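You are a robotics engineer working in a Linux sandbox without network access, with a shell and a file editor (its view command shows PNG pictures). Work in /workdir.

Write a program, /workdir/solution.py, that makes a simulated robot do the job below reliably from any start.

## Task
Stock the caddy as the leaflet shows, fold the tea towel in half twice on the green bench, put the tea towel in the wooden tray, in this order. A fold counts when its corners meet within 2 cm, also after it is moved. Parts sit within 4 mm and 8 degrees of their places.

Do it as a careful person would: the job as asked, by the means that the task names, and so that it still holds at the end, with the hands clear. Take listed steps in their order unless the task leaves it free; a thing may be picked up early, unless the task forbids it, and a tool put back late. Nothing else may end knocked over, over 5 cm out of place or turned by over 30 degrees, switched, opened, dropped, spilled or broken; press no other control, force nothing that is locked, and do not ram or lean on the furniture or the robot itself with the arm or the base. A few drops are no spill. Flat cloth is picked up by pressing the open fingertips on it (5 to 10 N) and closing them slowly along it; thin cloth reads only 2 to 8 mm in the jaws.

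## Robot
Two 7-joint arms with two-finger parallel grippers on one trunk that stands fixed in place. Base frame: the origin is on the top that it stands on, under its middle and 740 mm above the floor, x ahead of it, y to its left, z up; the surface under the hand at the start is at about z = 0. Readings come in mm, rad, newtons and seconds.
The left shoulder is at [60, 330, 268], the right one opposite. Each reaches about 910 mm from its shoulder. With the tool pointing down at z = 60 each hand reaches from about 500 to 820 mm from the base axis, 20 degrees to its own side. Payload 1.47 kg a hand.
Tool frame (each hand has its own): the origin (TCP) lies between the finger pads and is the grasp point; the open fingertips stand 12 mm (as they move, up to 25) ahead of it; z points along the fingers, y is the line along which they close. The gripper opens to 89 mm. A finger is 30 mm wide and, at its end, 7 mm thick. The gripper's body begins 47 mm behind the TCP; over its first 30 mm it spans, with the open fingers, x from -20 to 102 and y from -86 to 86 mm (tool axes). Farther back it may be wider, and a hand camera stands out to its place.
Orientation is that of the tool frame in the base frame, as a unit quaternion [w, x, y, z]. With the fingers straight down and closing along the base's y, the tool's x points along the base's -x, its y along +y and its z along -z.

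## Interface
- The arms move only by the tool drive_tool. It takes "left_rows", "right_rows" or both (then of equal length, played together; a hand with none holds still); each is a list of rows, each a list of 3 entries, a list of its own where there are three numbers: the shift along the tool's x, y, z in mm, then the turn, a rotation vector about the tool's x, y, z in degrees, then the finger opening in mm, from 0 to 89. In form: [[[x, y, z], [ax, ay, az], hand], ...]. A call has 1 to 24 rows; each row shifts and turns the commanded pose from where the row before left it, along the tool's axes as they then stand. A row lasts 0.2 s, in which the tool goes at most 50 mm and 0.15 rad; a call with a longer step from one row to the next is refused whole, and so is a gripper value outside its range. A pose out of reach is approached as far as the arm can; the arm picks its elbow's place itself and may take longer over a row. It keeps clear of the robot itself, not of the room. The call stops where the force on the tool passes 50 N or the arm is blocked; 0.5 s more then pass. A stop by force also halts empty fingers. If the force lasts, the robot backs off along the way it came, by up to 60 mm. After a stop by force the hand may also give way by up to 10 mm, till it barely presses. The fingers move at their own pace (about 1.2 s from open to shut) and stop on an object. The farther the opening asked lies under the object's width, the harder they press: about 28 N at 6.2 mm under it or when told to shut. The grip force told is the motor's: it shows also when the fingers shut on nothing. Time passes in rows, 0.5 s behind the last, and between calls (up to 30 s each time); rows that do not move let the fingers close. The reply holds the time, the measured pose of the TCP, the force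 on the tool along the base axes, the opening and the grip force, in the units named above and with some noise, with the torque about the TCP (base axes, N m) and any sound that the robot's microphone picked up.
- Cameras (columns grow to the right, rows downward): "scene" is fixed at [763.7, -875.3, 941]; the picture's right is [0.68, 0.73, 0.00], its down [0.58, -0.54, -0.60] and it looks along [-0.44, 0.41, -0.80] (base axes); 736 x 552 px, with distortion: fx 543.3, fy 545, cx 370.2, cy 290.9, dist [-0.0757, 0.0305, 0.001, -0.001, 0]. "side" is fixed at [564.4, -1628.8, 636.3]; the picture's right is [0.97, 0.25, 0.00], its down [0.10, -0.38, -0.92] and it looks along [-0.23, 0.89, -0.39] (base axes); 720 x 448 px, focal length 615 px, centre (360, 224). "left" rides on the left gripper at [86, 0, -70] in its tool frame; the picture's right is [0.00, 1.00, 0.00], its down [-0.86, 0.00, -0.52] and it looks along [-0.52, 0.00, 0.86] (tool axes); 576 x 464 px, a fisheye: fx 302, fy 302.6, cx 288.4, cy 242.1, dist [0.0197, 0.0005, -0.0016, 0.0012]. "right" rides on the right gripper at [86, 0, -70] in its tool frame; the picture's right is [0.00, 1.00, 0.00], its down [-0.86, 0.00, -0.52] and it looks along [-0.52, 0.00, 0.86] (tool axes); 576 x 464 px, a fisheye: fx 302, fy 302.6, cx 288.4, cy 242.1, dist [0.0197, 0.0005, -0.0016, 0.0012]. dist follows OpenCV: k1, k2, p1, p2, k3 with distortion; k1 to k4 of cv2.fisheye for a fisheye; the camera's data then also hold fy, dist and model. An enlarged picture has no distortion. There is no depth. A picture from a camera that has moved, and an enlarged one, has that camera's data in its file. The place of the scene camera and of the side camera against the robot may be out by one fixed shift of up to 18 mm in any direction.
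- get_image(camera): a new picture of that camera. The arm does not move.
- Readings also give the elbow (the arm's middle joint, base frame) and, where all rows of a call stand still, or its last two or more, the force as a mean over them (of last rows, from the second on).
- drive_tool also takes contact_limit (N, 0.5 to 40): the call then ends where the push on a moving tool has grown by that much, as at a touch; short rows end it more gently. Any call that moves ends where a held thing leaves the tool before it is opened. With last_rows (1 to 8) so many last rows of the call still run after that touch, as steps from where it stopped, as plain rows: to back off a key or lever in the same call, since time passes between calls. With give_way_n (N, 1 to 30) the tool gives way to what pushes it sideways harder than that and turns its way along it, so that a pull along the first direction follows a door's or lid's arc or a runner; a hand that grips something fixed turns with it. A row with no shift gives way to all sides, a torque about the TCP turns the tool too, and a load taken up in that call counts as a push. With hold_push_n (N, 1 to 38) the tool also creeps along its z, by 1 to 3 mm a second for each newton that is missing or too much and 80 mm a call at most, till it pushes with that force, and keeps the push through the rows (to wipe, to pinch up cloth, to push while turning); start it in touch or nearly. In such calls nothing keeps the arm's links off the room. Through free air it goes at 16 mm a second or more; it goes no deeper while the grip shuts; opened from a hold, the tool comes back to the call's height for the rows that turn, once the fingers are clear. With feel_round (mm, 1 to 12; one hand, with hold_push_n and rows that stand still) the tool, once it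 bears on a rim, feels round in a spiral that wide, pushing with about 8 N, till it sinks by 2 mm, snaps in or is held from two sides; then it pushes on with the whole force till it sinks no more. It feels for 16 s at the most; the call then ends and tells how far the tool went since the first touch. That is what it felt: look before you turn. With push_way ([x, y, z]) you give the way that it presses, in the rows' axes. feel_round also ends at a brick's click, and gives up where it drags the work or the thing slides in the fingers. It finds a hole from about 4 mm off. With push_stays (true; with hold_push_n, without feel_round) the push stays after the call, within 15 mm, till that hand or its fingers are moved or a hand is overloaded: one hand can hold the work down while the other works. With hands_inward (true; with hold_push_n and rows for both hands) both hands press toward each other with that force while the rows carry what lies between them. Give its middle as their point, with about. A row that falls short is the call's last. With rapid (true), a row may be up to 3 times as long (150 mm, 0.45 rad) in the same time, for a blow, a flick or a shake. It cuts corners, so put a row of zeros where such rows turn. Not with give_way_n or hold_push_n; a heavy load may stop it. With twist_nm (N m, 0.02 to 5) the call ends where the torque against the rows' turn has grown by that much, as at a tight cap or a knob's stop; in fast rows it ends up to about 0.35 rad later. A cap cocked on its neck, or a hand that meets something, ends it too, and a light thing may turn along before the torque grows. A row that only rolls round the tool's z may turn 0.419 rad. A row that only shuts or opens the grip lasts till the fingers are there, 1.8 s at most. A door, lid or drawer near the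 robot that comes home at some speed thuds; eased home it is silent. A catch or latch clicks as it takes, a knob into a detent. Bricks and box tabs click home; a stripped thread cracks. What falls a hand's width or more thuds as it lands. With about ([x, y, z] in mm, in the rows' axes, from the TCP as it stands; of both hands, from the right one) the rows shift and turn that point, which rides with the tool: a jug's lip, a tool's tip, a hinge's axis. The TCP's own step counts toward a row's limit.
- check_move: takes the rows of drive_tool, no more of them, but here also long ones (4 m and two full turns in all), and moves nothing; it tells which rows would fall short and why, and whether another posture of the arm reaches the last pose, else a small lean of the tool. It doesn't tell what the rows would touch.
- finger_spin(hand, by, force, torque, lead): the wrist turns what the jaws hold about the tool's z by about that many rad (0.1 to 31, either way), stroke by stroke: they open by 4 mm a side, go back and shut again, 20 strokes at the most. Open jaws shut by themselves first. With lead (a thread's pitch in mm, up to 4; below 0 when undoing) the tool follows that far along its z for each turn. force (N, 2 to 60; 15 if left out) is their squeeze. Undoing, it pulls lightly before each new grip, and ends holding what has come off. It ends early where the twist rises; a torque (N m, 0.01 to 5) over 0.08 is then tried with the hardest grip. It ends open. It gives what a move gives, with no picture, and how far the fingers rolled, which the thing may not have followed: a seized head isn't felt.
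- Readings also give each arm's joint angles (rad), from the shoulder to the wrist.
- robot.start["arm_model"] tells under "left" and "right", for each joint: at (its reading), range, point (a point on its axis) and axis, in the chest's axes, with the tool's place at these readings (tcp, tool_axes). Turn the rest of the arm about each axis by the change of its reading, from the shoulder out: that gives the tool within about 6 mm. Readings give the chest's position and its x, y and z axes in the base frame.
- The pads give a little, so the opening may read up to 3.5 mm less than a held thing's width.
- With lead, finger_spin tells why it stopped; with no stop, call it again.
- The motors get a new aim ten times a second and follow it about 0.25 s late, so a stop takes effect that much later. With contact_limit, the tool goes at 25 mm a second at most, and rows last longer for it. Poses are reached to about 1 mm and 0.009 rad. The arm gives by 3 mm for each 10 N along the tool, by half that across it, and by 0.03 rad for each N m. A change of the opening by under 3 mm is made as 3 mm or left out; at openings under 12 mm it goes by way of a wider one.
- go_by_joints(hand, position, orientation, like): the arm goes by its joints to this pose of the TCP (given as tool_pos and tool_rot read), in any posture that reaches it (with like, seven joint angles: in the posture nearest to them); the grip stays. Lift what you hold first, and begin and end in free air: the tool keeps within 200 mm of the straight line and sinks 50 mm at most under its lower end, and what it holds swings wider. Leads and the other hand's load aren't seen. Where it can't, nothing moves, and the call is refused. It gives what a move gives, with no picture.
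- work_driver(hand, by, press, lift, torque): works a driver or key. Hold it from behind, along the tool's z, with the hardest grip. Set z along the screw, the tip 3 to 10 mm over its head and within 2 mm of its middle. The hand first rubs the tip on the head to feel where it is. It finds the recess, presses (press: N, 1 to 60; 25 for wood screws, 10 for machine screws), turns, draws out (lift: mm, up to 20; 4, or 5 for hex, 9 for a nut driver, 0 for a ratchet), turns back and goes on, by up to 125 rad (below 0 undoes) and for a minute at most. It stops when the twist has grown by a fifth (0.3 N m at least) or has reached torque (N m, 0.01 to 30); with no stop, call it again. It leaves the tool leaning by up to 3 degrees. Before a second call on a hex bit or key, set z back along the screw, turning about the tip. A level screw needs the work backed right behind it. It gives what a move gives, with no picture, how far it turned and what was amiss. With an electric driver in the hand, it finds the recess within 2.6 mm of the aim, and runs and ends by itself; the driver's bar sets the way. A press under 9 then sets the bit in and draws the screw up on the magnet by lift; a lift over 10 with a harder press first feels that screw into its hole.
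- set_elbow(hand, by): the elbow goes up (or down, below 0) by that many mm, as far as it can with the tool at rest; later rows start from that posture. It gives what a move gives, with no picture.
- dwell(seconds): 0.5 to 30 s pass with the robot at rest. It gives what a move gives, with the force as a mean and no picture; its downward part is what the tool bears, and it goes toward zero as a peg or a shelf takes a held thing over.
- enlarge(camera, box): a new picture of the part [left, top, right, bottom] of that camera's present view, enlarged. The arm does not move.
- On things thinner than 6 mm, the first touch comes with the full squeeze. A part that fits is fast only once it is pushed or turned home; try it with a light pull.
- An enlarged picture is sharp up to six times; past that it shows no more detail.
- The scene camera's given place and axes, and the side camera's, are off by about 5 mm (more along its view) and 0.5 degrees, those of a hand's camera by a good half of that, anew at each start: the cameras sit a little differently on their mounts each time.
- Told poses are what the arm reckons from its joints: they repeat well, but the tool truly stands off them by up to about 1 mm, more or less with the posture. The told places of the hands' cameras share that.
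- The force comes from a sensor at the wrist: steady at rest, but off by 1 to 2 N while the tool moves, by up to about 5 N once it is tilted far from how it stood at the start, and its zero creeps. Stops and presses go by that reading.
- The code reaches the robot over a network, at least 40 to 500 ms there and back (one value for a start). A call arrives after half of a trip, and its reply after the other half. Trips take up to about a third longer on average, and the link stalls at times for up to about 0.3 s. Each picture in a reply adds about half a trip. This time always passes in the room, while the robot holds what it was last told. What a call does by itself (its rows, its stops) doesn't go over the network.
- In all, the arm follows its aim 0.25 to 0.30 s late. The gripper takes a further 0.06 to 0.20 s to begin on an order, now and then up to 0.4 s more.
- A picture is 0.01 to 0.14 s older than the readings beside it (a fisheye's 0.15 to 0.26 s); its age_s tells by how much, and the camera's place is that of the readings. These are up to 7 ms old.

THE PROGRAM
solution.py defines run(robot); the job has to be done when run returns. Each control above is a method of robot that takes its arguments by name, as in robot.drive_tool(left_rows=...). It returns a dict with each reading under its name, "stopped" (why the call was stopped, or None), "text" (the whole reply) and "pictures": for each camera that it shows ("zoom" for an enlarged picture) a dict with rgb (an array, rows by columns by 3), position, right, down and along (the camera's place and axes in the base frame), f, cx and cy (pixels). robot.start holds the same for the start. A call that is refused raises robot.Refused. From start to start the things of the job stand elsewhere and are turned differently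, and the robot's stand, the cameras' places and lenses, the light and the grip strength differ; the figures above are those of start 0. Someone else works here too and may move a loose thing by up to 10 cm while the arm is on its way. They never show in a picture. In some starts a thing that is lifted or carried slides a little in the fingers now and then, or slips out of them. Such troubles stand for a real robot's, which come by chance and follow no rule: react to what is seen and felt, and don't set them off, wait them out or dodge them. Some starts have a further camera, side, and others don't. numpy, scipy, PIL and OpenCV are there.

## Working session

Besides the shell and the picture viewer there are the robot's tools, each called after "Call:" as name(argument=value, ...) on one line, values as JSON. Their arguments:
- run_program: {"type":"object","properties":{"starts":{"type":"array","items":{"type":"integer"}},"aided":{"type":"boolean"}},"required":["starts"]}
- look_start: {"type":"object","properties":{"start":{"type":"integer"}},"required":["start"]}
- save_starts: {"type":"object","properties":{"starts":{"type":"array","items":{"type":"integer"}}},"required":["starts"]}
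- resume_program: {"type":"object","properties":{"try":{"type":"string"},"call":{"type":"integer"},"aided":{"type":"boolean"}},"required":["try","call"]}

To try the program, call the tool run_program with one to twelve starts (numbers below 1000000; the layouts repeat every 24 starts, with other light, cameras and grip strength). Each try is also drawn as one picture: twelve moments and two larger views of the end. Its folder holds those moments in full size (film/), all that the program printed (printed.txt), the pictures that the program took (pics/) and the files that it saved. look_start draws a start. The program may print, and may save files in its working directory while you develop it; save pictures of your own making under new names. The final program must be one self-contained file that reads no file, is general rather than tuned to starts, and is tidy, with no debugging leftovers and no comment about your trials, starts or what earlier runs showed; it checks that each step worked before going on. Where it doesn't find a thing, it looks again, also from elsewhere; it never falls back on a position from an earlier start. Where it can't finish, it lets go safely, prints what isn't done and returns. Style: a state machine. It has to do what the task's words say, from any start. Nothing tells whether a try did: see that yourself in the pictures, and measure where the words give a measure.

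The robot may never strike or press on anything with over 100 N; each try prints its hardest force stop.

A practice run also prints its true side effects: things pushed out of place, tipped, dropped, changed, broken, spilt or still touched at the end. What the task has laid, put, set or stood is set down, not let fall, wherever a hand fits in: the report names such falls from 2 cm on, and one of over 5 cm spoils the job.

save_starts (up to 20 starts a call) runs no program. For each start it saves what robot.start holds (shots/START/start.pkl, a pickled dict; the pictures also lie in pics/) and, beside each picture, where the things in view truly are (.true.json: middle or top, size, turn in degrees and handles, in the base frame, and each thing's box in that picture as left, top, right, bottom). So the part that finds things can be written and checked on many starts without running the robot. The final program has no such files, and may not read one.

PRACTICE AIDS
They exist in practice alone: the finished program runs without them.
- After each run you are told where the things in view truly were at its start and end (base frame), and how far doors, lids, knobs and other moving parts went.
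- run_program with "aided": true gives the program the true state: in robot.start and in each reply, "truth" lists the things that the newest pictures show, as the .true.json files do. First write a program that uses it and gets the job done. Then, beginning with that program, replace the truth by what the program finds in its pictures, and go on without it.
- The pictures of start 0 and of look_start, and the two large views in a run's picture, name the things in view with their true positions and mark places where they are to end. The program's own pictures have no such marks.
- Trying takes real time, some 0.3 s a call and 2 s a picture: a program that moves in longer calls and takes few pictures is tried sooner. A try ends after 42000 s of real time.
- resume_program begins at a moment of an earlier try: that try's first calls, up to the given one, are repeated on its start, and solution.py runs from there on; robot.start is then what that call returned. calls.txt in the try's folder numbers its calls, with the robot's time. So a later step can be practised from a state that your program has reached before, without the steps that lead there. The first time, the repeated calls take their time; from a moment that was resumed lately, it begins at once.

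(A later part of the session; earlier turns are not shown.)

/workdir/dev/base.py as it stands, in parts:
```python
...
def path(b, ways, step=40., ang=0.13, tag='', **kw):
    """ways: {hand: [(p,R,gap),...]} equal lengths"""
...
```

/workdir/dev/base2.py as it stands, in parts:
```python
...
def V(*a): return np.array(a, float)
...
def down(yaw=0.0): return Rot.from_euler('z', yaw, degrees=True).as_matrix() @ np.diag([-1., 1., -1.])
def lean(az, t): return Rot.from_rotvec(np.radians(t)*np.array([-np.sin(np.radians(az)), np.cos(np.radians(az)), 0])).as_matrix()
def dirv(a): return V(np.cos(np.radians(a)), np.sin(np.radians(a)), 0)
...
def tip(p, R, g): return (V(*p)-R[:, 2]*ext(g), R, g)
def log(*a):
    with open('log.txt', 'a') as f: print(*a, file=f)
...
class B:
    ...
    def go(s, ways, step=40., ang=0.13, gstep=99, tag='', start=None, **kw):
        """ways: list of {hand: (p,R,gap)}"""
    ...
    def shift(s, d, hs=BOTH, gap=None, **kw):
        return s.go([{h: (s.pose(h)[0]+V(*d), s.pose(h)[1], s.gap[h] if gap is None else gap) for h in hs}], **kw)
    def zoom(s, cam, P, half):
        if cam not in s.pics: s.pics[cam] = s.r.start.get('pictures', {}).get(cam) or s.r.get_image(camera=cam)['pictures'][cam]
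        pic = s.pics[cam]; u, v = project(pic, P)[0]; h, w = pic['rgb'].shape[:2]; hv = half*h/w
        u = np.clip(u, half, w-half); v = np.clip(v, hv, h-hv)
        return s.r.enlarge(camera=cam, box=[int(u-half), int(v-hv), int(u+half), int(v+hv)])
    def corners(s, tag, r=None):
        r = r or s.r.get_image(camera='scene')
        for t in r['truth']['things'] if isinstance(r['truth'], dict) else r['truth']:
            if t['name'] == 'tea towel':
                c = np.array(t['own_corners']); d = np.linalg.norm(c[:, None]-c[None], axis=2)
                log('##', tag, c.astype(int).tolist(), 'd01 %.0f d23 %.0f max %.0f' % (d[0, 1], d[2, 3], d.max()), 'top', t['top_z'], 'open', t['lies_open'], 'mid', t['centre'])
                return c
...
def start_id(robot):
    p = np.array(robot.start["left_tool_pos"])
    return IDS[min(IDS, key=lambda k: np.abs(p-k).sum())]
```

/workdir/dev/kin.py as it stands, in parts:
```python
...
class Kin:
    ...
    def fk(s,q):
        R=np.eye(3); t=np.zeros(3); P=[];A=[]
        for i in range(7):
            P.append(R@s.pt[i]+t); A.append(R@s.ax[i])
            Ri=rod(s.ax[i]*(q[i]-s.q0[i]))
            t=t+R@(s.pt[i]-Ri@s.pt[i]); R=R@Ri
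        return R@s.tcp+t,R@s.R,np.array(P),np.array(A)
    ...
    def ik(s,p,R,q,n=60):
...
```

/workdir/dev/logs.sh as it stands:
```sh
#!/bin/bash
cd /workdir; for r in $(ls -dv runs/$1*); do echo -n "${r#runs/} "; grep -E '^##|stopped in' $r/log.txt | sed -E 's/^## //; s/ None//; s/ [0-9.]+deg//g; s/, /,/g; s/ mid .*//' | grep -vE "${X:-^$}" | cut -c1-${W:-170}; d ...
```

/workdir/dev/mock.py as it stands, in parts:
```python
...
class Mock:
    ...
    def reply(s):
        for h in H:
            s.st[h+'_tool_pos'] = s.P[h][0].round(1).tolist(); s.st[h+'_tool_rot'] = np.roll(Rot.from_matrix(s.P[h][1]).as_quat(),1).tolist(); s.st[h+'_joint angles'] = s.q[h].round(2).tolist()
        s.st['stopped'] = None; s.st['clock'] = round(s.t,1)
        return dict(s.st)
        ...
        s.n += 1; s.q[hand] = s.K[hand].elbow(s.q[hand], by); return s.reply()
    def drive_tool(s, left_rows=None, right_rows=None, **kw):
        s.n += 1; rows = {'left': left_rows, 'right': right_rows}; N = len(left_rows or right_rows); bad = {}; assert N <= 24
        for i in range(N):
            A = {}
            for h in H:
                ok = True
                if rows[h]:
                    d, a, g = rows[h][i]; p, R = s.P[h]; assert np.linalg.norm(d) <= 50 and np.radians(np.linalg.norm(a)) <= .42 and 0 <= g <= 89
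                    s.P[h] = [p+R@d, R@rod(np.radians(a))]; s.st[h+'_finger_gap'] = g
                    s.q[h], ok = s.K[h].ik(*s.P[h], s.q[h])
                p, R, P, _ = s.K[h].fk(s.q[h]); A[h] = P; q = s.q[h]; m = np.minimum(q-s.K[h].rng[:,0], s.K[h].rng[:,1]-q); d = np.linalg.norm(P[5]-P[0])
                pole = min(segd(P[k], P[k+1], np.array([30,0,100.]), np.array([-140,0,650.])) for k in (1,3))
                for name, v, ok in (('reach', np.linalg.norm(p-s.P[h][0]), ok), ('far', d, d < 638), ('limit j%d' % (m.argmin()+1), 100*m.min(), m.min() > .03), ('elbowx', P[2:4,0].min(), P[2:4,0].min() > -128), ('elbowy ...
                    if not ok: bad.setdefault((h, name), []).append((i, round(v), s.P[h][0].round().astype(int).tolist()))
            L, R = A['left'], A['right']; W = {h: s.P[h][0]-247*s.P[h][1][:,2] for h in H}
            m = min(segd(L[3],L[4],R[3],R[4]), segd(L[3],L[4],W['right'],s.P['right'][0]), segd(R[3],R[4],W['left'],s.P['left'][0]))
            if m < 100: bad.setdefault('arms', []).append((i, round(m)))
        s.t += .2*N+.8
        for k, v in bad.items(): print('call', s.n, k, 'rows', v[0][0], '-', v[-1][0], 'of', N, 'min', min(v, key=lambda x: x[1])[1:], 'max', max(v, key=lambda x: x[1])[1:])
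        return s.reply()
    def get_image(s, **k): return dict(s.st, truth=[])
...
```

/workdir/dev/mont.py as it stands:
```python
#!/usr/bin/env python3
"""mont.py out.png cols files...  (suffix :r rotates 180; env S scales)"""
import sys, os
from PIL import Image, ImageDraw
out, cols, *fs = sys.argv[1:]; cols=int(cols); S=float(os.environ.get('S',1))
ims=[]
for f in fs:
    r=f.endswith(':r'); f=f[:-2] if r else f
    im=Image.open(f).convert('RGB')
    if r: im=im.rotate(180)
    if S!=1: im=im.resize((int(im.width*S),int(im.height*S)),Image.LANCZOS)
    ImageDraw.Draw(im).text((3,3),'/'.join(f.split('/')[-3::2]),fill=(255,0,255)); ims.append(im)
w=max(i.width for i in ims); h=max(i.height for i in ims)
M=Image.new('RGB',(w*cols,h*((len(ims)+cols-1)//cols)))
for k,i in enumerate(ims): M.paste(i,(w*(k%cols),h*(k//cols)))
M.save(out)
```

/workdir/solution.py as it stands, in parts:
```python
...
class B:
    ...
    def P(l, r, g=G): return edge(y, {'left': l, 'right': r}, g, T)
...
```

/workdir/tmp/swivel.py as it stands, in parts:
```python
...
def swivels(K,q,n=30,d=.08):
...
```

```bash
cd /workdir && cat > dev/exp6.py <<'EOF'
DRY = False
UP = 14 if DRY else 0
HALF = 135
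def W(c, a, z, g, tl=0, tr=0):
    n = dirv(a+90); c = V(c[0], c[1], z+UP)
    return {'left': tip(c+HALF*n, lean(a+180, tl)@down(a+270), g), 'right': tip(c-HALF*n, lean(a+180, tr)@down(a+270), g)}
def push(n): return {} if DRY else dict(hold_push_n=n)
def joints(b, h, p, R, like):
    b.last = b.r.go_by_joints(hand=h, position=p.tolist(), orientation=np.roll(Rot.from_matrix(R).as_quat(), 1).tolist(), like=like)
    log('## joints', b.last['clock'], b.last['stopped'], b.last[h+'_joint angles'], b.last[h+'_tool_pos'])
def fold1(b, x):
    g = 50; C0 = (306.5, -303); a0 = -1.0
    b.go([{'right': (V(300,-650,300), down(60), g), 'left': (V(460,-80,250), down(60), g)}, {'right': (V(340,-550,220), down(180), g), 'left': (V(400,-120,200), down(180), g)}, W((340,-303),a0,110,g)], tag='over')
    joints(b, 'right', *W((340,-303),a0,110,g)['right'][:2], [0.42,-0.6,-0.8,2.78,-0.55,0.93,-1.48])
    b.go([W(C0,a0,40,g), W(C0,a0,10,g)], tag='over')
    b.go([W(C0,a0,1,g)], step=5, tag='touch')
    b.go([W(C0,a0,1,g)]*3+[W(C0,a0,1,q) for q in np.linspace(g,0,9)[1:]]+[W(C0,a0,1,0)]*2, start=W(C0,a0,1,g), **push(8), tag='## pinch1')
    b.shift((0,0,14), step=7)
    y0 = -243
    b.go([W((315,-303),a0,55,0), W((360,-298),-2,105,0), W((430,-275),-16,133,0), W((470,-230),-34,133,0,4,0), W((480,-185),-52,133,0,10,8), W((455,-150),-70,133,0,16,18), W((395,-170),-86,133,0,22,26), W((x,y0-5),-90,131,0,22,28)], step=22, ang=.08, tag='hang')
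    b.go([W((x,y0),-90,122,0,22,28), W((x,y0+62),-90,70,0,20,22), W((x,y0+120),-90,12,0,16,16)], step=12, tag='laid')
    b.go([W((x,y0+120),-90,12,24,16,16)], gstep=8)
    b.go([W((x,y0+138),-90,70,24,16,16), W((x+60,y0+130),-90,110,24,8,8)])
    b.go([{'left': (V(520,230,220), down(190), 24)}])
def face(x, y, z, g, T):
    """(x, z): the outer fingertip"""
    u = V(np.cos(np.radians(T)), 0, -np.sin(np.radians(T)))
    return {'right': tip(V(x, y, z+2*UP)-u*g/2, lean(0, T)@down(90), g)}
def look(b, tag):
    return b.corners(tag, b.r.get_image(camera='right'))
def grasp(b, xo, y, T, G, tag):
    b.go([face(xo+16,y,110,G,10), face(xo+16,y,50,G,T)], tag='edge'); look(b, tag+'0')
    b.go([face(xo+8,y,-30,G,T)], step=25)
    b.go([face(xo-22,y,-30,G,T)], step=7)
    b.go([face(xo-20,y,-10,G,T), face(xo-20,y,6,G,T)], step=6); b.r.get_image(camera='right')
    b.go([face(xo-20,y,6,G*f,T) for f in np.linspace(1,0,8)[1:]]+[face(xo-20,y,6,0,T)]*2, tag='## '+tag)
    look(b, tag); b.zoom('side', (xo-25,y,10), 40)
def fold2(b, c, v):
    xo = c[:2,0].mean(); y = c[:2,1].mean()+68; T = v['T']
    grasp(b, xo, y, T, 72, 'gripA')
    b.go([face(xo+15,y,35,0,30), face(610,y,75,0,14), face(650,y,98,0,5)], step=16, tag='pull')
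    c = b.corners('pulled', b.zoom('side', (520,y,40), 90))
    if DRY: c = V([660,-240,120],[660,-240,120],[350,-240,0],[350,-240,0])
    xp = 650+max(0, 364-c[2:,0].mean())
    b.go([face(xp,y,98,0,5)], step=10)
    c2 = look(b, 'pulled2')
    if not DRY: c = c2
    xB = c[2:,0].mean(); y2 = y+c[2:,1].mean()-c[:2,1].mean(); xl = xB+v['d']; Z = v['Z']; E = v['E']
    b.go([face(615,y,Z-18,0,0), face(545,y,Z,0,-10), face(480,y2,Z-25,0,-20)], step=18, tag='top')
    b.corners('top', b.zoom('side', (480,y,60), 75)); b.r.get_image(camera='right')
    b.go([face(xl+38,y2,75,0,E+5), face(xl+10,y2,30,0,E), face(xl,y2,12,0,E)], step=12, tag='laid2')
    b.corners('laid2', b.zoom('side', (450,y,25), 60)); b.r.get_image(camera='right')
    R = lean(0,E)@down(90); p = face(xl,y2,12,0,E)['right'][0]-2*R[:,2]*0
    b.go([{'right': (p, R, 16)}], gstep=8)
    b.go([{'right': (p-R[:,2]*40+V(-8,0,0), R, 16)}], step=10)
    b.go([face(440,y2,130,60,0)])
def transfer(b, c, v):
    xo = c[:,0].mean()+177; y = c[:,1].mean()+68
    grasp(b, xo, y, v['T'], 82, 'gripF')
    b.go([face(xo-30,y,50,0,30), face(470,y,125,0,15), face(420,y,180,0,5), face(390,y+20,200,0,0)], step=18, tag='lifted')
    b.go([face(300,-20,200,0,8), face(240,10,190,0,15)], step=20, tag='## hang')
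    b.corners('hang', b.zoom('side', (240,10,110), 75)); b.r.get_image(camera='right')
    x0 = v['x0']
    b.go([face(x0,10,162,0,18), face(x0+78,10,95,0,22), face(385,10,22,0,22)], step=12, tag='in')
    b.corners('in', b.zoom('scene', (320,10,20), 60))
    p, R, _ = face(385,10,22,0,22)['right']
    b.go([{'right': (p, R, 22)}], gstep=8)
    b.go([{'right': (p-R[:,2]*45+V(5,0,0), R, 22)}], step=10)
    b.go([face(400,10,200,22,0)])
    b.corners('tray', b.zoom('scene', (320,10,20), 60)); b.r.get_image(camera='right')
def run(robot):
    b = B(robot)
    D = dict(T=40, d=26, Z=165, E=-35, x0=232, x=362)
    v = dict(D, **{2: {}, 8: dict(Z=150, E=-25), 14: dict(x0=222, x=356), 4: dict(Z=178, E=-40)}[start_id(robot)]); log('## variant', v)
    fold1(b, v['x'])
    c = b.corners('fold1', b.zoom('side', (354,-180,0), 110))
    if DRY: c = V([545,-240,0],[545,-240,0],[182,-240,0],[182,-240,0])
    fold2(b, c, v)
    c = b.corners('fold2', b.zoom('side', (450,-200,0), 55)); b.r.get_image(camera='right')
    if DRY: c = V(*[[364,-240,0]]*4)
    if np.ptp(c[:,:2], axis=0).max() < 45: transfer(b, c, v)
EOF
python3 - <<'EOF'
s=open('/workdir/dev/mock.py').read()
if 'go_by_joints' not in s:
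    s=s.replace("    def drive_tool(", """    def go_by_joints(s, hand, position, orientation, like=None):
        s.n += 1; R = Rot.from_quat(np.roll(orientation,-1)).as_matrix(); s.P[hand] = [np.array(position), R]
        s.q[hand], ok = s.K[hand].ik(*s.P[hand], like if like is not None else s.q[hand]); assert ok; return s.reply()
    def drive_tool(""")
    open('/workdir/dev/mock.py','w').write(s)
EOF
cat dev/base2.py dev/exp6.py > solution.py && python3 dev/mock.py 2 && python3 dev/mock.py 8 && grep joints tmp/log.txt
```

```text
call 22 ('right', 'limit j7') rows 8 - 15 of 16 min (0, [402, -172, 96]) max (0, [402, -172, 96])
call 23 ('right', 'limit j7') rows 0 - 1 of 2 min (0, [362, -172, 32]) max (0, [362, -172, 32])
call 24 ('right', 'limit j7') rows 0 - 4 of 5 min (0, [356, -172, 39]) max (0, [356, -172, 39])
calls 36 time 91.2
call 22 ('right', 'reach') rows 10 - 10 of 14 min (0, [382, -172, 61]) max (0, [382, -172, 61])
call 22 ('right', 'limit j7') rows 10 - 13 of 14 min (0, [382, -172, 61]) max (0, [382, -172, 61])
call 23 ('right', 'limit j7') rows 0 - 1 of 2 min (0, [366, -172, 34]) max (0, [366, -172, 34])
call 24 ('right', 'limit j7') rows 0 - 2 of 5 min (0, [361, -172, 41]) max (1, [351, -172, 56])
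calls 36 time 90.60000000000001
## joints 9.2 None [0.41, -0.63, -0.8, 2.75, -0.55, 0.94, -1.49] [337.6, -438.0, 132.4]
```

```bash
cd /workdir && python3 dev/mock.py 2 >/dev/null; grep -A1 -E '^(edge|## grip|pull|top|laid2|lifted|## hang|in )' tmp/log.txt | grep -v '^--' | cut -c1-100 | paste - - | sed -E 's/None.*\t +//' ; cat > tmp/t.py <<'EOF'
import sys; sys.path.insert(0,'/workdir/tmp')
from swivel import *
exec(open('/workdir/dev/exp6.py').read())
K=Kin(st,'right')
for yaw in (90,270):
  for (x,z,T) in ((390,12,-35),(525,-30,40),(525,-30,48),(525,-30,54)):
    R=lean(0,T)@down(yaw); p=V(x,-172,z)-R[:,2]*24
    q,ok=K.ik(p,R,[.4,.3,0,2.3,0,1,2 if yaw==90 else -1],n=300)
    print(yaw,x,T,ok,q.round(2),np.linalg.norm(K.fk(q)[2][5]-K.fk(q)[2][0]).round())
    if T<0:
      for q0 in swivels(K,q)[::6]: print('     ',q0.round(2),K.fk(q0)[2][3].round())
EOF
python3 tmp/t.py
```

```text
edge 38.8 r [544.7, -172.0, 86.5] q[0.23, 0.9, 0.01, 1.13, 0.15, 1.79, 1.79]
## gripA 47.0 r [540.7, -172.0, 24.7] q[0.24, 0.98, 0.01, 1.19, 0.15, 1.66, 1.77]
pull 49.8 r [652.1, -172.0, 122.3] q[0.29, 0.65, -0.05, 1.41, 0.06, 1.16, 1.79]
top 54.6 r [471.7, -172.0, 163.0] q[0.41, -0.18, -0.01, 2.55, -0.3, 0.47, 2.22]
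laid2 58.6 r [362.0, -172.0, 31.9] q[-1.02, -0.74, 1.67, 3.0, -0.62, -0.52, 3.05]
edge 65.8 r [534.7, -172.0, 87.1] q[0.44, 0.89, -0.33, 1.2, 0.35, 1.79, 1.66]
## gripF 74.0 r [536.7, -172.0, 24.7] q[0.44, 0.99, -0.31, 1.21, 0.37, 1.69, 1.64]
lifted 78.2 r [390.0, -152.0, 224.4] q[0.84, -0.33, -0.31, 2.37, -0.11, 1.09, 2.16]
## hang 81.4 r [246.3, 10.0, 213.5] q[1.06, -0.14, -0.1, 2.23, 0.21, 1.22, 2.44]
in 86.4 r [394.2, 10.0, 44.7] q[0.87, 0.51, -0.2, 1.9, 0.38, 1.08, 2.01]
90 390 -35 False [-0.52  0.03  0.99  2.75 -2.13  0.34  3.05] 255.0
      [-1.22  1.25  1.49  2.9  -2.19  1.35  2.35] [ 205. -575.  356.]
      [-1.19  0.91  1.54  2.86 -2.1   1.08  2.52] [ 196. -526.  446.]
      [-1.15  0.57  1.56  2.83 -2.05  0.79  2.68] [ 172. -454.  515.]
      [-1.11  0.24  1.55  2.79 -2.06  0.51  2.87] [ 138. -369.  553.]
      [-0.86  0.05  1.33  2.76 -2.12  0.36  3.03] [ 117. -318.  560.]
      [-0.52  0.03  0.99  2.75 -2.13  0.34  3.05] [ 114. -310.  560.]
      [-0.18  0.02  0.65  2.75 -2.13  0.33  3.07] [ 112. -307.  560.]
      [ 0.16  0.02  0.31  2.75 -2.14  0.32  3.07] [ 112. -305.  560.]
90 525 40 True [0.23 1.04 0.02 1.18 0.14 1.6  1.77] 601.0
90 525 48 True [0.21 1.27 0.03 0.81 0.15 1.88 1.79] 635.0
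90 525 54 False [0.17 1.55 0.23 0.35 0.   2.17 1.87] 649.0
270 390 -35 True [ 0.27  0.02  0.2   2.75 -2.15  0.32  1.  ] 255.0
      [-1.15  0.45  1.56  2.82 -2.05  0.69  0.66] [ 161. -425.  532.]
      [-1.06  0.14  1.51  2.78 -2.09  0.43  0.87] [ 127. -343.  558.]
      [-0.75  0.04  1.22  2.76 -2.13  0.35  0.96] [ 115. -314.  560.]
      [-0.41  0.02  0.88  2.75 -2.14  0.33  0.98] [ 113. -309.  560.]
      [-0.07  0.02  0.54  2.75 -2.14  0.33  0.99] [ 112. -307.  560.]
      [ 0.27  0.02  0.2   2.75 -2.15  0.32  1.  ] [ 111. -305.  560.]
      [ 0.61  0.02 -0.13  2.75 -2.15  0.32  1.  ] [ 110. -303.  560.]
      [ 0.95  0.02 -0.47  2.75 -2.15  0.31  1.01] [ 110. -302.  560.]
      [ 1.29  0.02 -0.81  2.74 -2.16  0.31  1.02] [ 109. -299.  560.]
      [ 1.63  0.04 -1.15  2.74 -2.17  0.29  1.05] [ 106. -293.  560.]
      [ 1.89  0.17 -1.38  2.7  -2.28  0.19  1.24] [  90. -257.  555.]
270 525 40 True [ 0.22  1.04  0.04  1.18  0.12  1.6  -1.36] 600.0
270 525 48 True [ 0.2   1.27  0.05  0.81  0.14  1.88 -1.34] 635.0
270 525 54 False [ 0.2   1.67  0.23  0.12  0.    2.27 -1.27] 642.0
```

```bash
cd /workdir && sed -i "s/face(545,y,Z,0,-10), face(480,y2,Z-25,0,-20)/face(545,y,Z,0,-6), face(480,y2,Z-25,0,-10)/; s/face(xl+38,y2,75,0,E+5)/face(xl+v['m'],y2,75,0,E)/; s/D = dict(T=40, d=26, Z=165, E=-35, x0=232, x=362)/D = dict(T=42, d=26, Z=165, E=-15, x0=232, x=362, m=36)/; s/8: dict(Z=150, E=-25)/8: dict(Z=150, m=48)/; s/4: dict(Z=178, E=-40)/4: dict(Z=178, m=22)/" dev/exp6.py && cat dev/base2.py dev/exp6.py > solution.py && python3 dev/mock.py 4 && python3 dev/mock.py 8; grep -A1 -E '^(laid2)' tmp/log.txt | cut -c1-100
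```

```text
calls 36 time 90.8
calls 36 time 90.2
laid2 58.0 None r: err [0.0, 0.0, 0.0] 0.0deg F[0.0, 0.0, 0.0] gap 0.0(0.0)
       r [369.7, -172.0, 35.6] q[0.28, -0.03, 0.12, 2.82, -0.77, 0.14, 2.71]
```

Call:
run_program(starts=[2,4,8,14], aided=true)

```text
start 2: the program ran to its end; ended at 73 s after 39 calls; force stops 2, the hardest at 56 N; side effects: none; picture: runs/013_start2/film.png
truly, at the start (base frame, mm): paint caddy middle [162.0, -681.0, 23.0], turned 90.0 degrees; rinsing beaker middle [330.0, -733.0, 35.0], turned 93.0 degrees; purple paint bottle middle [425.0, -835.0, 50.0], turned 171.0 degrees; orange paint bottle middle [474.0, -712.0, 50.0], turned -174.0 degrees; black paint bottle middle [265.0, -722.0, 50.0], turned -157.0 degrees; stubby brush middle [402.0, -619.0, 22.0], turned 110.0 degrees; stubby brush middle [388.0, -580.0, 22.0], turned 110.0 degrees; stubby brush middle [374.0, -540.0, 22.0], turned 110.0 degrees; tea towel middle [300.0, -306.0, 1.0], its own corners [[449.0, -121.0, 1.0], [166.0, -119.0, 1.0], [157.0, -482.0, 1.0], [440.0, -485.0, 1.0]], 100% lying open; green bench top [170.0, -280.0, 0.0], turned 90.0 degrees; towel tray top [320.0, 10.0, 5.0], turned 90.0 degrees; leaflet middle [-25.0, -631.0, 133.0], turned 86.0 degrees; wooden tray middle [320.0, 10.0, 15.0], turned 90.0 degrees; brush rest middle [397.0, -577.0, 12.0], turned 110.0 degrees
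truly, at the end (base frame, mm): paint caddy middle [162.0, -681.0, 23.0], turned 90.0 degrees; rinsing beaker middle [330.0, -733.0, 35.0], turned 93.0 degrees; purple paint bottle middle [425.0, -835.0, 50.0], turned 171.0 degrees; orange paint bottle middle [474.0, -712.0, 50.0], turned -174.0 degrees; black paint bottle middle [265.0, -722.0, 50.0], turned -157.0 degrees; stubby brush middle [402.0, -619.0, 22.0], turned 110.0 degrees; stubby brush middle [388.0, -580.0, 22.0], turned 110.0 degrees; stubby brush middle [374.0, -540.0, 22.0], turned 110.0 degrees; tea towel middle [358.0, -178.0, 4.0], its own corners [[541.0, -250.0, -1.0], [537.0, -247.0, -2.0], [183.0, -240.0, 1.0], [183.0, -244.0, 3.0]], 49% lying open; green bench top [170.0, -280.0, 0.0], turned 90.0 degrees; towel tray top [320.0, 10.0, 5.0], turned 90.0 degrees; wooden tray middle [320.0, 10.0, 15.0], turned 90.0 degrees; brush rest middle [397.0, -577.0, 12.0], turned 110.0 degrees

start 4: the program ran to its end; ended at 70 s after 39 calls; force stops 2, the hardest at 55 N; side effects: none; picture: runs/013_start4/film.png
truly, at the start (base frame, mm): paint caddy middle [155.0, -664.0, 23.0], turned 78.0 degrees; rinsing beaker middle [307.0, -774.0, 35.0], turned 100.0 degrees; purple paint bottle middle [331.0, -856.0, 50.0], turned -142.0 degrees; orange paint bottle middle [398.0, -725.0, 50.0], turned -159.0 degrees; black paint bottle middle [317.0, -693.0, 50.0], turned 168.0 degrees; stubby brush middle [431.0, -611.0, 22.0], turned 112.0 degrees; stubby brush middle [416.0, -572.0, 22.0], turned 112.0 degrees; stubby brush middle [401.0, -533.0, 22.0], turned 112.0 degrees; tea towel middle [300.0, -306.0, 1.0], its own corners [[449.0, -121.0, 1.0], [166.0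, -119.0, 1.0], [157.0, -482.0, 1.0], [441.0, -484.0, 1.0]], 100% lying open; green bench top [170.0, -280.0, 0.0], turned 90.0 degrees; towel tray top [320.0, 10.0, 5.0], turned 90.0 degrees; leaflet middle [-37.0, -630.0, 133.0], turned 90.0 degrees; wooden tray middle [320.0, 10.0, 15.0], turned 90.0 degrees
truly, at the end (base frame, mm): paint caddy middle [155.0, -664.0, 23.0], turned 78.0 degrees; rinsing beaker middle [307.0, -774.0, 35.0], turned 100.0 degrees; purple paint bottle middle [331.0, -856.0, 50.0], turned -142.0 degrees; orange paint bottle middle [398.0, -725.0, 50.0], turned -159.0 degrees; black paint bottle middle [317.0, -693.0, 50.0], turned 168.0 degrees; stubby brush middle [431.0, -611.0, 22.0], turned 112.0 degrees; stubby brush middle [416.0, -572.0, 22.0], turned 112.0 degrees; stubby brush middle [401.0, -533.0, 22.0], turned 112.0 degrees; tea towel middle [358.0, -176.0, 2.0], its own corners [[544.0, -245.0, -3.0], [538.0, -242.0, -3.0], [182.0, -238.0, 1.0], [181.0, -245.0, 3.0]], 51% lying open; green bench top [170.0, -280.0, 0.0], turned 90.0 degrees; towel tray top [320.0, 10.0, 5.0], turned 90.0 degrees; wooden tray middle [320.0, 10.0, 15.0], turned 90.0 degrees; brush rest middle [426.0, -569.0, 12.0], turned 112.0 degrees

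start 8: the program ran to its end; ended at 108 s after 58 calls; force stops 0; side effects: none; picture: runs/013_start8/film.png
truly, at the start (base frame, mm): paint caddy middle [135.0, -666.0, 23.0], turned 89.0 degrees; rinsing beaker middle [273.0, -841.0, 35.0], turned 100.0 degrees; purple paint bottle middle [371.0, -847.0, 50.0], turned -162.0 degrees; orange paint bottle middle [477.0, -713.0, 50.0], turned -169.0 degrees; black paint bottle middle [267.0, -733.0, 50.0], turned -160.0 degrees; stubby brush middle [357.0, -630.0, 22.0], turned 94.0 degrees; stubby brush middle [354.0, -589.0, 22.0], turned 94.0 degrees; stubby brush middle [352.0, -547.0, 22.0], turned 94.0 degrees; tea towel middle [300.0, -306.0, 1.0], its own corners [[449.0, -121.0, 1.0], [166.0, -119.0, 1.0], [157.0, -482.0, 1.0], [440.0, -485.0, 1.0]], 100% lying open; green bench top [170.0, -280.0, 0.0], turned 90.0 degrees; towel tray top [320.0, 10.0, 5.0], turned 90.0 degrees; leaflet middle [-57.0, -667.0, 133.0], turned 88.0 degrees; wooden tray middle [320.0, 10.0, 15.0], turned 90.0 degrees
truly, at the end (base frame, mm): paint caddy middle [135.0, -666.0, 23.0], turned 89.0 degrees; rinsing beaker middle [273.0, -841.0, 35.0], turned 100.0 degrees; purple paint bottle middle [371.0, -847.0, 50.0], turned -162.0 degrees; orange paint bottle middle [477.0, -713.0, 50.0], turned -169.0 degrees; black paint bottle middle [267.0, -733.0, 50.0], turned -160.0 degrees; stubby brush middle [357.0, -630.0, 22.0], turned 94.0 degrees; stubby brush middle [354.0, -589.0, 22.0], turned 94.0 degrees; stubby brush middle [352.0, -547.0, 22.0], turned 94.0 degrees; tea towel middle [330.0, 10.0, 10.0], its own corners [[239.0, -56.0, 8.0], [249.0, -54.0, 11.0], [251.0, -62.0,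 6.0], [235.0, -57.0, 6.0]], 28% lying open; green bench top [170.0, -280.0, 0.0], turned 90.0 degrees; towel tray top [320.0, 10.0, 5.0], turned 90.0 degrees; wooden tray middle [320.0, 10.0, 15.0], turned 90.0 degrees

start 14: the program ran to its end; ended at 74 s after 39 calls; force stops 2, the hardest at 66 N; side effects: none; picture: runs/013_start14/film.png
truly, at the start (base frame, mm): paint caddy middle [169.0, -638.0, 23.0], turned 72.0 degrees; rinsing beaker middle [205.0, -842.0, 35.0], turned 52.0 degrees; purple paint bottle middle [400.0, -802.0, 50.0], turned 161.0 degrees; orange paint bottle middle [447.0, -728.0, 50.0], turned -178.0 degrees; black paint bottle middle [311.0, -707.0, 50.0], turned 155.0 degrees; stubby brush middle [382.0, -618.0, 22.0], turned 68.0 degrees; stubby brush middle [398.0, -579.0, 22.0], turned 68.0 degrees; stubby brush middle [414.0, -540.0, 22.0], turned 68.0 degrees; tea towel middle [300.0, -306.0, 1.0], its own corners [[449.0, -121.0, 1.0], [166.0, -119.0, 1.0], [157.0, -482.0, 1.0], [441.0, -484.0, 1.0]], 100% lying open; green bench top [170.0, -280.0, 0.0], turned 90.0 degrees; towel tray top [320.0, 10.0, 5.0], turned 90.0 degrees; leaflet middle [-52.0, -625.0, 133.0], turned 90.0 degrees; wooden tray middle [320.0, 10.0, 15.0], turned 90.0 degrees
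truly, at the end (base frame, mm): paint caddy middle [169.0, -638.0, 23.0], turned 72.0 degrees; rinsing beaker middle [205.0, -842.0, 35.0], turned 52.0 degrees; purple paint bottle middle [400.0, -802.0, 50.0], turned 161.0 degrees; orange paint bottle middle [447.0, -728.0, 50.0], turned -178.0 degrees; black paint bottle middle [311.0, -707.0, 50.0], turned 155.0 degrees; stubby brush middle [382.0, -618.0, 22.0], turned 68.0 degrees; stubby brush middle [398.0, -579.0, 22.0], turned 68.0 degrees; stubby brush middle [414.0, -540.0, 22.0], turned 68.0 degrees; tea towel middle [351.0, -177.0, 3.0], its own corners [[537.0, -247.0, 2.0], [532.0, -243.0, 1.0], [177.0, -243.0, 1.0], [178.0, -246.0, 3.0]], 51% lying open; green bench top [170.0, -280.0, 0.0], turned 90.0 degrees; towel tray top [320.0, 10.0, 5.0], turned 90.0 degrees; wooden tray middle [320.0, 10.0, 15.0], turned 90.0 degrees; brush rest middle [407.0, -583.0, 12.0], turned 68.0 degrees
```

```bash
cd /workdir; X='joints|variant' W=230 dev/logs.sh 013 | head -80; ls runs/013_start8/pics | grep png | tr '\n' ' '; ls runs/013_start2/pics | grep png | tr '\n' ' '
```

```text
013_start2 pinch1 22.2 l: err [0.0,-1.9,1.0] F[-1.1,-0.4,8.5] gap 6.5(3.3) r: err [0.9,-0.1,0.6] F[0.0,0.7,7.5] gap 2.0(28.0)
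fold1 [[541,-249,-1],[537,-247,-2],[183,-240,1],[183,-244,3]] d01 5 d23 4 max 358 top 22.0 open 0.49
gripA0 [[541,-249,-1],[537,-247,-2],[183,-240,1],[183,-244,3]] d01 5 d23 4 max 358 top 22.0 open 0.49
 50.6 stopped in row 6 (right hand): the force on the tool passed its limit at 55 N (the readings are from after the stop); the commanded pose is now the measured one r: err [-3.6,-0.6,-34.0] F[0.7,0.3,-0.4] gap 88.0(1.0)
gripA 51.7 stopped in row 3 (right hand): the force on the tool passed its limit at 56 N (the readings are from after the stop); the commanded pose is now the measured one r: err [-28.9,0.3,-17.5] F[7.4,2.5,-6.9] gap 66.5(4.3)
gripA [[541,-249,-1],[537,-247,-2],[183,-240,1],[183,-244,3]] d01 5 d23 4 max 358 top 22.0 open 0.49
pulled [[541,-250,-1],[537,-247,-2],[183,-240,1],[183,-244,3]] d01 5 d23 4 max 358 top 22.0 open 0.49
pulled2 [[541,-250,-1],[537,-247,-2],[183,-240,1],[183,-244,3]] d01 5 d23 4 max 358 top 22.0 open 0.49
top [[541,-250,-1],[537,-247,-2],[183,-240,1],[183,-244,3]] d01 5 d23 4 max 358 top 22.0 open 0.49
laid2 [[541,-250,-1],[537,-247,-2],[183,-240,1],[183,-244,3]] d01 5 d23 4 max 358 top 22.0 open 0.49
fold2 [[541,-250,-1],[537,-247,-2],[183,-240,1],[183,-244,3]] d01 5 d23 4 max 358 top 22.0 open 0.49
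013_start4 pinch1 18.6 l: err [0.3,-2.9,0.4] F[-1.4,0.5,8.4] gap 2.5(27.6) r: err [1.1,-0.8,0.6] F[0.3,0.8,4.8] gap 2.0(25.6)
fold1 [[544,-245,-3],[538,-242,-3],[182,-238,1],[181,-245,3]] d01 7 d23 7 max 363 top 16.0 open 0.51
gripA0 [[544,-245,-3],[538,-242,-3],[182,-238,1],[181,-245,3]] d01 7 d23 7 max 363 top 16.0 open 0.51
 47.1 stopped in row 7 (right hand): the force on the tool passed its limit at 53 N (the readings are from after the stop); the commanded pose is now the measured one r: err [-4.1,-0.4,-33.9] F[0.9,0.7,-0.6] gap 86.8(0.5)
gripA 48.2 stopped in row 3 (right hand): the force on the tool passed its limit at 55 N (the readings are from after the stop); the commanded pose is now the measured one r: err [-29.4,-0.6,-17.6] F[8.4,2.3,-7.3] gap 64.7(4.4)
gripA [[544,-245,-3],[538,-242,-3],[182,-238,1],[181,-245,3]] d01 7 d23 7 max 363 top 16.0 open 0.51
pulled [[544,-245,-3],[538,-242,-3],[182,-238,1],[181,-245,3]] d01 7 d23 7 max 363 top 16.0 open 0.51
pulled2 [[544,-245,-3],[538,-242,-3],[182,-238,1],[181,-245,3]] d01 7 d23 7 max 363 top 16.0 open 0.51
top [[544,-245,-3],[538,-242,-3],[182,-238,1],[181,-245,3]] d01 7 d23 7 max 363 top 16.0 open 0.51
laid2 [[544,-245,-3],[538,-242,-3],[182,-238,1],[181,-245,3]] d01 7 d23 7 max 363 top 16.0 open 0.51
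fold2 [[544,-245,-3],[538,-242,-3],[182,-238,1],[181,-245,3]] d01 7 d23 7 max 363 top 16.0 open 0.51
013_start8 pinch1 23.9 l: err [0.8,-2.3,0.7] F[-0.3,0.0,8.3] gap 2.4(27.9) r: err [1.3,-0.6,0.4] F[0.1,0.8,5.0] gap 2.0(27.7)
fold1 [[545,-245,-4],[541,-240,-4],[181,-238,1],[182,-244,3]] d01 6 d23 6 max 364 top 17.0 open 0.52
gripA0 [[545,-245,-4],[541,-240,-4],[181,-238,1],[182,-244,3]] d01 6 d23 6 max 364 top 17.0 open 0.52
gripA 56.5 r: err [-0.4,-0.1,0.5] F[0.2,-0.1,2.4] gap 2.8(28.1)
gripA [[542,-244,16],[541,-236,10],[182,-238,1],[182,-244,3]] d01 10 d23 6 max 360 top 18.0 open 0.51
pulled [[656,-245,116],[656,-238,112],[353,-242,1],[355,-249,3]] d01 8 d23 8 max 324 top 116.0 open 0.45
pulled2 [[666,-245,117],[666,-238,113],[366,-243,1],[368,-250,3]] d01 8 d23 8 max 322 top 117.0 open 0.44
top [[454,-244,135],[468,-240,136],[366,-243,1],[368,-250,3]] d01 15 d23 8 max 169 top 137.0 open 0.28
laid2 [[375,-249,22],[381,-242,23],[366,-243,1],[368,-250,3]] d01 9 d23 8 max 27 top 29.0 open 0.27
fold2 [[369,-250,4],[376,-244,6],[366,-243,1],[368,-250,2]] d01 9 d23 7 max 11 top 22.0 open 0.27
gripF0 [[369,-250,4],[376,-244,6],[366,-243,1],[368,-250,2]] d01 9 d23 7 max 11 top 22.0 open 0.27
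gripF 88.0 r: err [-0.3,0.3,1.9] F[-2.6,-0.4,7.8] gap 4.4(27.6)
gripF [[378,-248,4],[387,-243,6],[370,-242,1],[372,-249,2]] d01 10 d23 7 max 18 top 29.0 open 0.27
hang 96.2 r: err [0.5,-0.6,-0.1] F[-0.1,-0.1,-0.2] gap 4.0(28.0)
hang [[252,-50,37],[246,-47,48],[262,-60,35],[256,-52,28]] d01 13 d23 12 max 24 top 217.0 open 0.06
in [[239,-56,8],[249,-54,11],[251,-62,6],[235,-57,6]] d01 11 d23 17 max 17 top 48.0 open 0.25
tray [[239,-56,8],[249,-54,11],[251,-62,6],[235,-57,6]] d01 11 d23 17 max 17 top 29.0 open 0.28
013_start14 pinch1 23.5 l: err [0.9,-1.8,1.5] F[-1.0,-0.1,8.4] gap 5.6(3.5) r: err [1.3,-0.6,0.8] F[0.2,0.5,5.2] gap 2.1(26.1)
fold1 [[537,-247,2],[532,-243,1],[177,-243,1],[178,-246,3]] d01 6 d23 4 max 360 top 21.0 open 0.51
gripA0 [[537,-247,2],[532,-243,1],[177,-243,1],[178,-246,3]] d01 6 d23 4 max 360 top 21.0 open 0.51
 51.8 stopped in row 5 (right hand): the force on the tool passed its limit at 66 N (the readings are from after the stop); the commanded pose is now the measured one r: err [-0.8,-0.7,-35.2] F[-1.0,-0.1,-0.1] gap 80.1(0.0)
gripA 53.1 stopped in row 2 (right hand): the force on the tool passed its limit at 62 N (the readings are from after the stop); the commanded pose is now the measured one r: err [-25.8,-0.7,-17.6] F[3.8,1.1,-2.4] gap 67.9(1.8)
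gripA [[537,-247,2],[532,-243,1],[177,-243,1],[178,-246,3]] d01 6 d23 4 max 360 top 21.0 open 0.51
pulled [[537,-247,2],[532,-243,1],[177,-243,1],[178,-246,3]] d01 6 d23 4 max 360 top 21.0 open 0.51
pulled2 [[537,-247,2],[532,-243,1],[177,-243,1],[178,-246,3]] d01 6 d23 4 max 360 top 21.0 open 0.51
top [[537,-247,2],[532,-243,1],[177,-243,1],[178,-246,3]] d01 6 d23 4 max 360 top 21.0 open 0.51
laid2 [[537,-247,2],[532,-243,1],[177,-243,1],[178,-246,3]] d01 6 d23 4 max 360 top 21.0 open 0.51
fold2 [[537,-247,2],[532,-243,1],[177,-243,1],[178,-246,3]] d01 6 d23 4 max 360 top 21.0 open 0.51
000_left.png 000_right.png 000_scene.png 000_side.png 019_zoom.png 021_right.png 026_right.png 029_right.png 030_zoom.png 032_zoom.png 034_right.png 037_zoom.png 038_right.png 041_zoom.png 042_right.png 047_zoom.png 048_right.png 050_right.png 055_right.png 058_right.png 059_zoom.png 063_zoom.png 064_right.png 067_zoom.png 071_zoom.png 072_right.png 000_left.png 000_right.png 000_scene.png 000_side.png 019_zoom.png 021_right.png 026_right.png 028_right.png 029_zoom.png 032_zoom.png 034_right.png 037_zoom.png 038_right.png 042_zoom.png 043_right.png 047_zoom.png 048_right.png 
```

```bash
cd /workdir && S=0.75 python3 dev/mont.py /tmp/m.png 4 runs/013_start2/pics/{021_right,026_right,028_right,029_zoom}.png runs/013_start8/pics/{021_right,026_right,029_right,030_zoom}.png; grep -A1 -B8 -m1 'stopped' runs/013_start2/log.txt | cut -c1-220; sed -n '20,30p' runs/013_start2/calls.txt | cut -c1-200
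```

```text
## fold1 [[541, -249, -1], [537, -247, -2], [183, -240, 1], [183, -244, 3]] d01 5 d23 4 max 358 top 22.0 open 0.49 mid [358.0, -178.0, 4.0]
edge 45.9 None r: err [1.0, -1.1, -0.2] 0.5deg F[0.7, 1.2, 0.0] gap 72.5(0.0)
       r [540.9, -181.1, 86.9] q[0.185, 0.911, 0.059, 1.129, 0.12, 1.812, 1.801]
## gripA0 [[541, -249, -1], [537, -247, -2], [183, -240, 1], [183, -244, 3]] d01 5 d23 4 max 358 top 22.0 open 0.49 mid [358.0, -178.0, 4.0]
 47.3 None r: err [-1.4, 0.1, -0.8] 0.3deg F[0.2, 0.8, -0.3] gap 72.5(0.1)
       r [530.5, -179.9, 6.3] q[0.199, 1.005, 0.051, 1.203, 0.117, 1.653, 1.777]
 48.9 None r: err [0.4, 0.1, -0.2] 0.2deg F[1.4, 1.0, -2.1] gap 72.8(0.8)
       r [502.3, -179.9, 6.9] q[0.208, 0.899, 0.051, 1.401, 0.126, 1.562, 1.773]
 50.6 stopped in row 6 (right hand): the force on the tool passed its limit at 55 N (the readings are from after the stop); the commanded pose is now the measured one r: err [-3.6, -0.6, -34.0] 1.6deg F[0.7, 0.3, -0.4] g
       r [500.3, -180.6, 9.1] q[0.209, 0.913, 0.047, 1.377, 0.129, 1.597, 1.775]
20 50.7 s get_image
21 51.7 s drive_tool
22 51.7 s get_image
23 51.8 s enlarge
24 55.0 s drive_tool
25 55.1 s enlarge
26 57.9 s drive_tool
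27 57.9 s get_image
28 61.9 s drive_tool
29 62.0 s enlarge
30 62.1 s get_image
```

View /tmp/m.png

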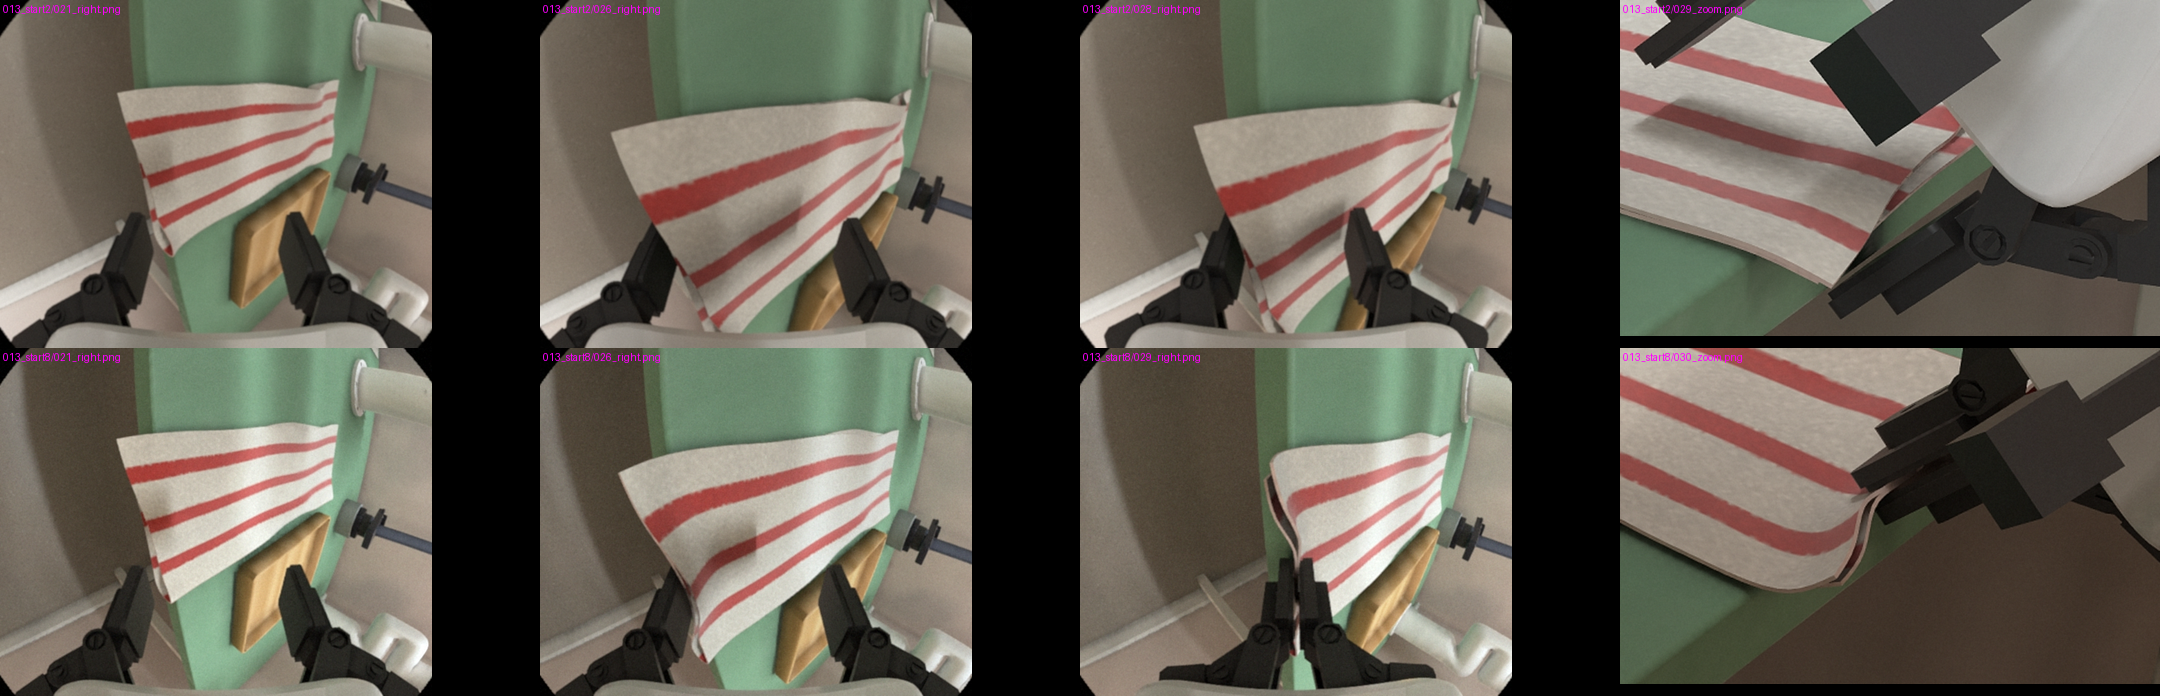

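```bash
cd /workdir && cat dev/util.py && S=0.6 python3 dev/mont.py /tmp/m.png 5 runs/013_start8/pics/{032_zoom,034_right,037_zoom,038_right,041_zoom,042_right,047_zoom,048_right,055_right,058_right,059_zoom,063_zoom,064_right,067_zoom,071_zoom}.png
```

```text
import json, numpy as np, cv2, sys
sys.path.insert(0,'/workdir/dev')
from base import *
from PIL import Image
def load(path):
    p=json.load(open(path.replace('.png','.json')))
    for k in ('position','right','down','along'): p[k]=np.array(p[k],float)
    p['rgb']=np.array(Image.open(path.replace('.json','.png')).convert('RGB'))
    return p
def ortho(p,x0,x1,y0,y1,z,s=1.0):
    """rows = x, cols = y"""
    xs=np.arange(x0,x1,s); ys=np.arange(y0,y1,s)
    X,Y=np.meshgrid(xs,ys,indexing='ij')
    uv=project(p,np.c_[X.ravel(),Y.ravel(),np.full(X.size,z)]).astype(np.float32)
    return cv2.remap(p['rgb'],uv[:,0].reshape(X.shape),uv[:,1].reshape(X.shape),cv2.INTER_LINEAR)
def ray(p,uv):
    uv=np.atleast_2d(np.array(uv,float))
    x=(uv[:,0]-p['cx'])/p['f']; y=(uv[:,1]-p['cy'])/p.get('fy',p['f'])
    assert 'model' not in p
    return x[:,None]*p['right']+y[:,None]*p['down']+p['along']
def onz(p,uv,z):
    d=ray(p,uv); return p['position']+d*((z-p['position'][2])/d[:,2])[:,None]
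```

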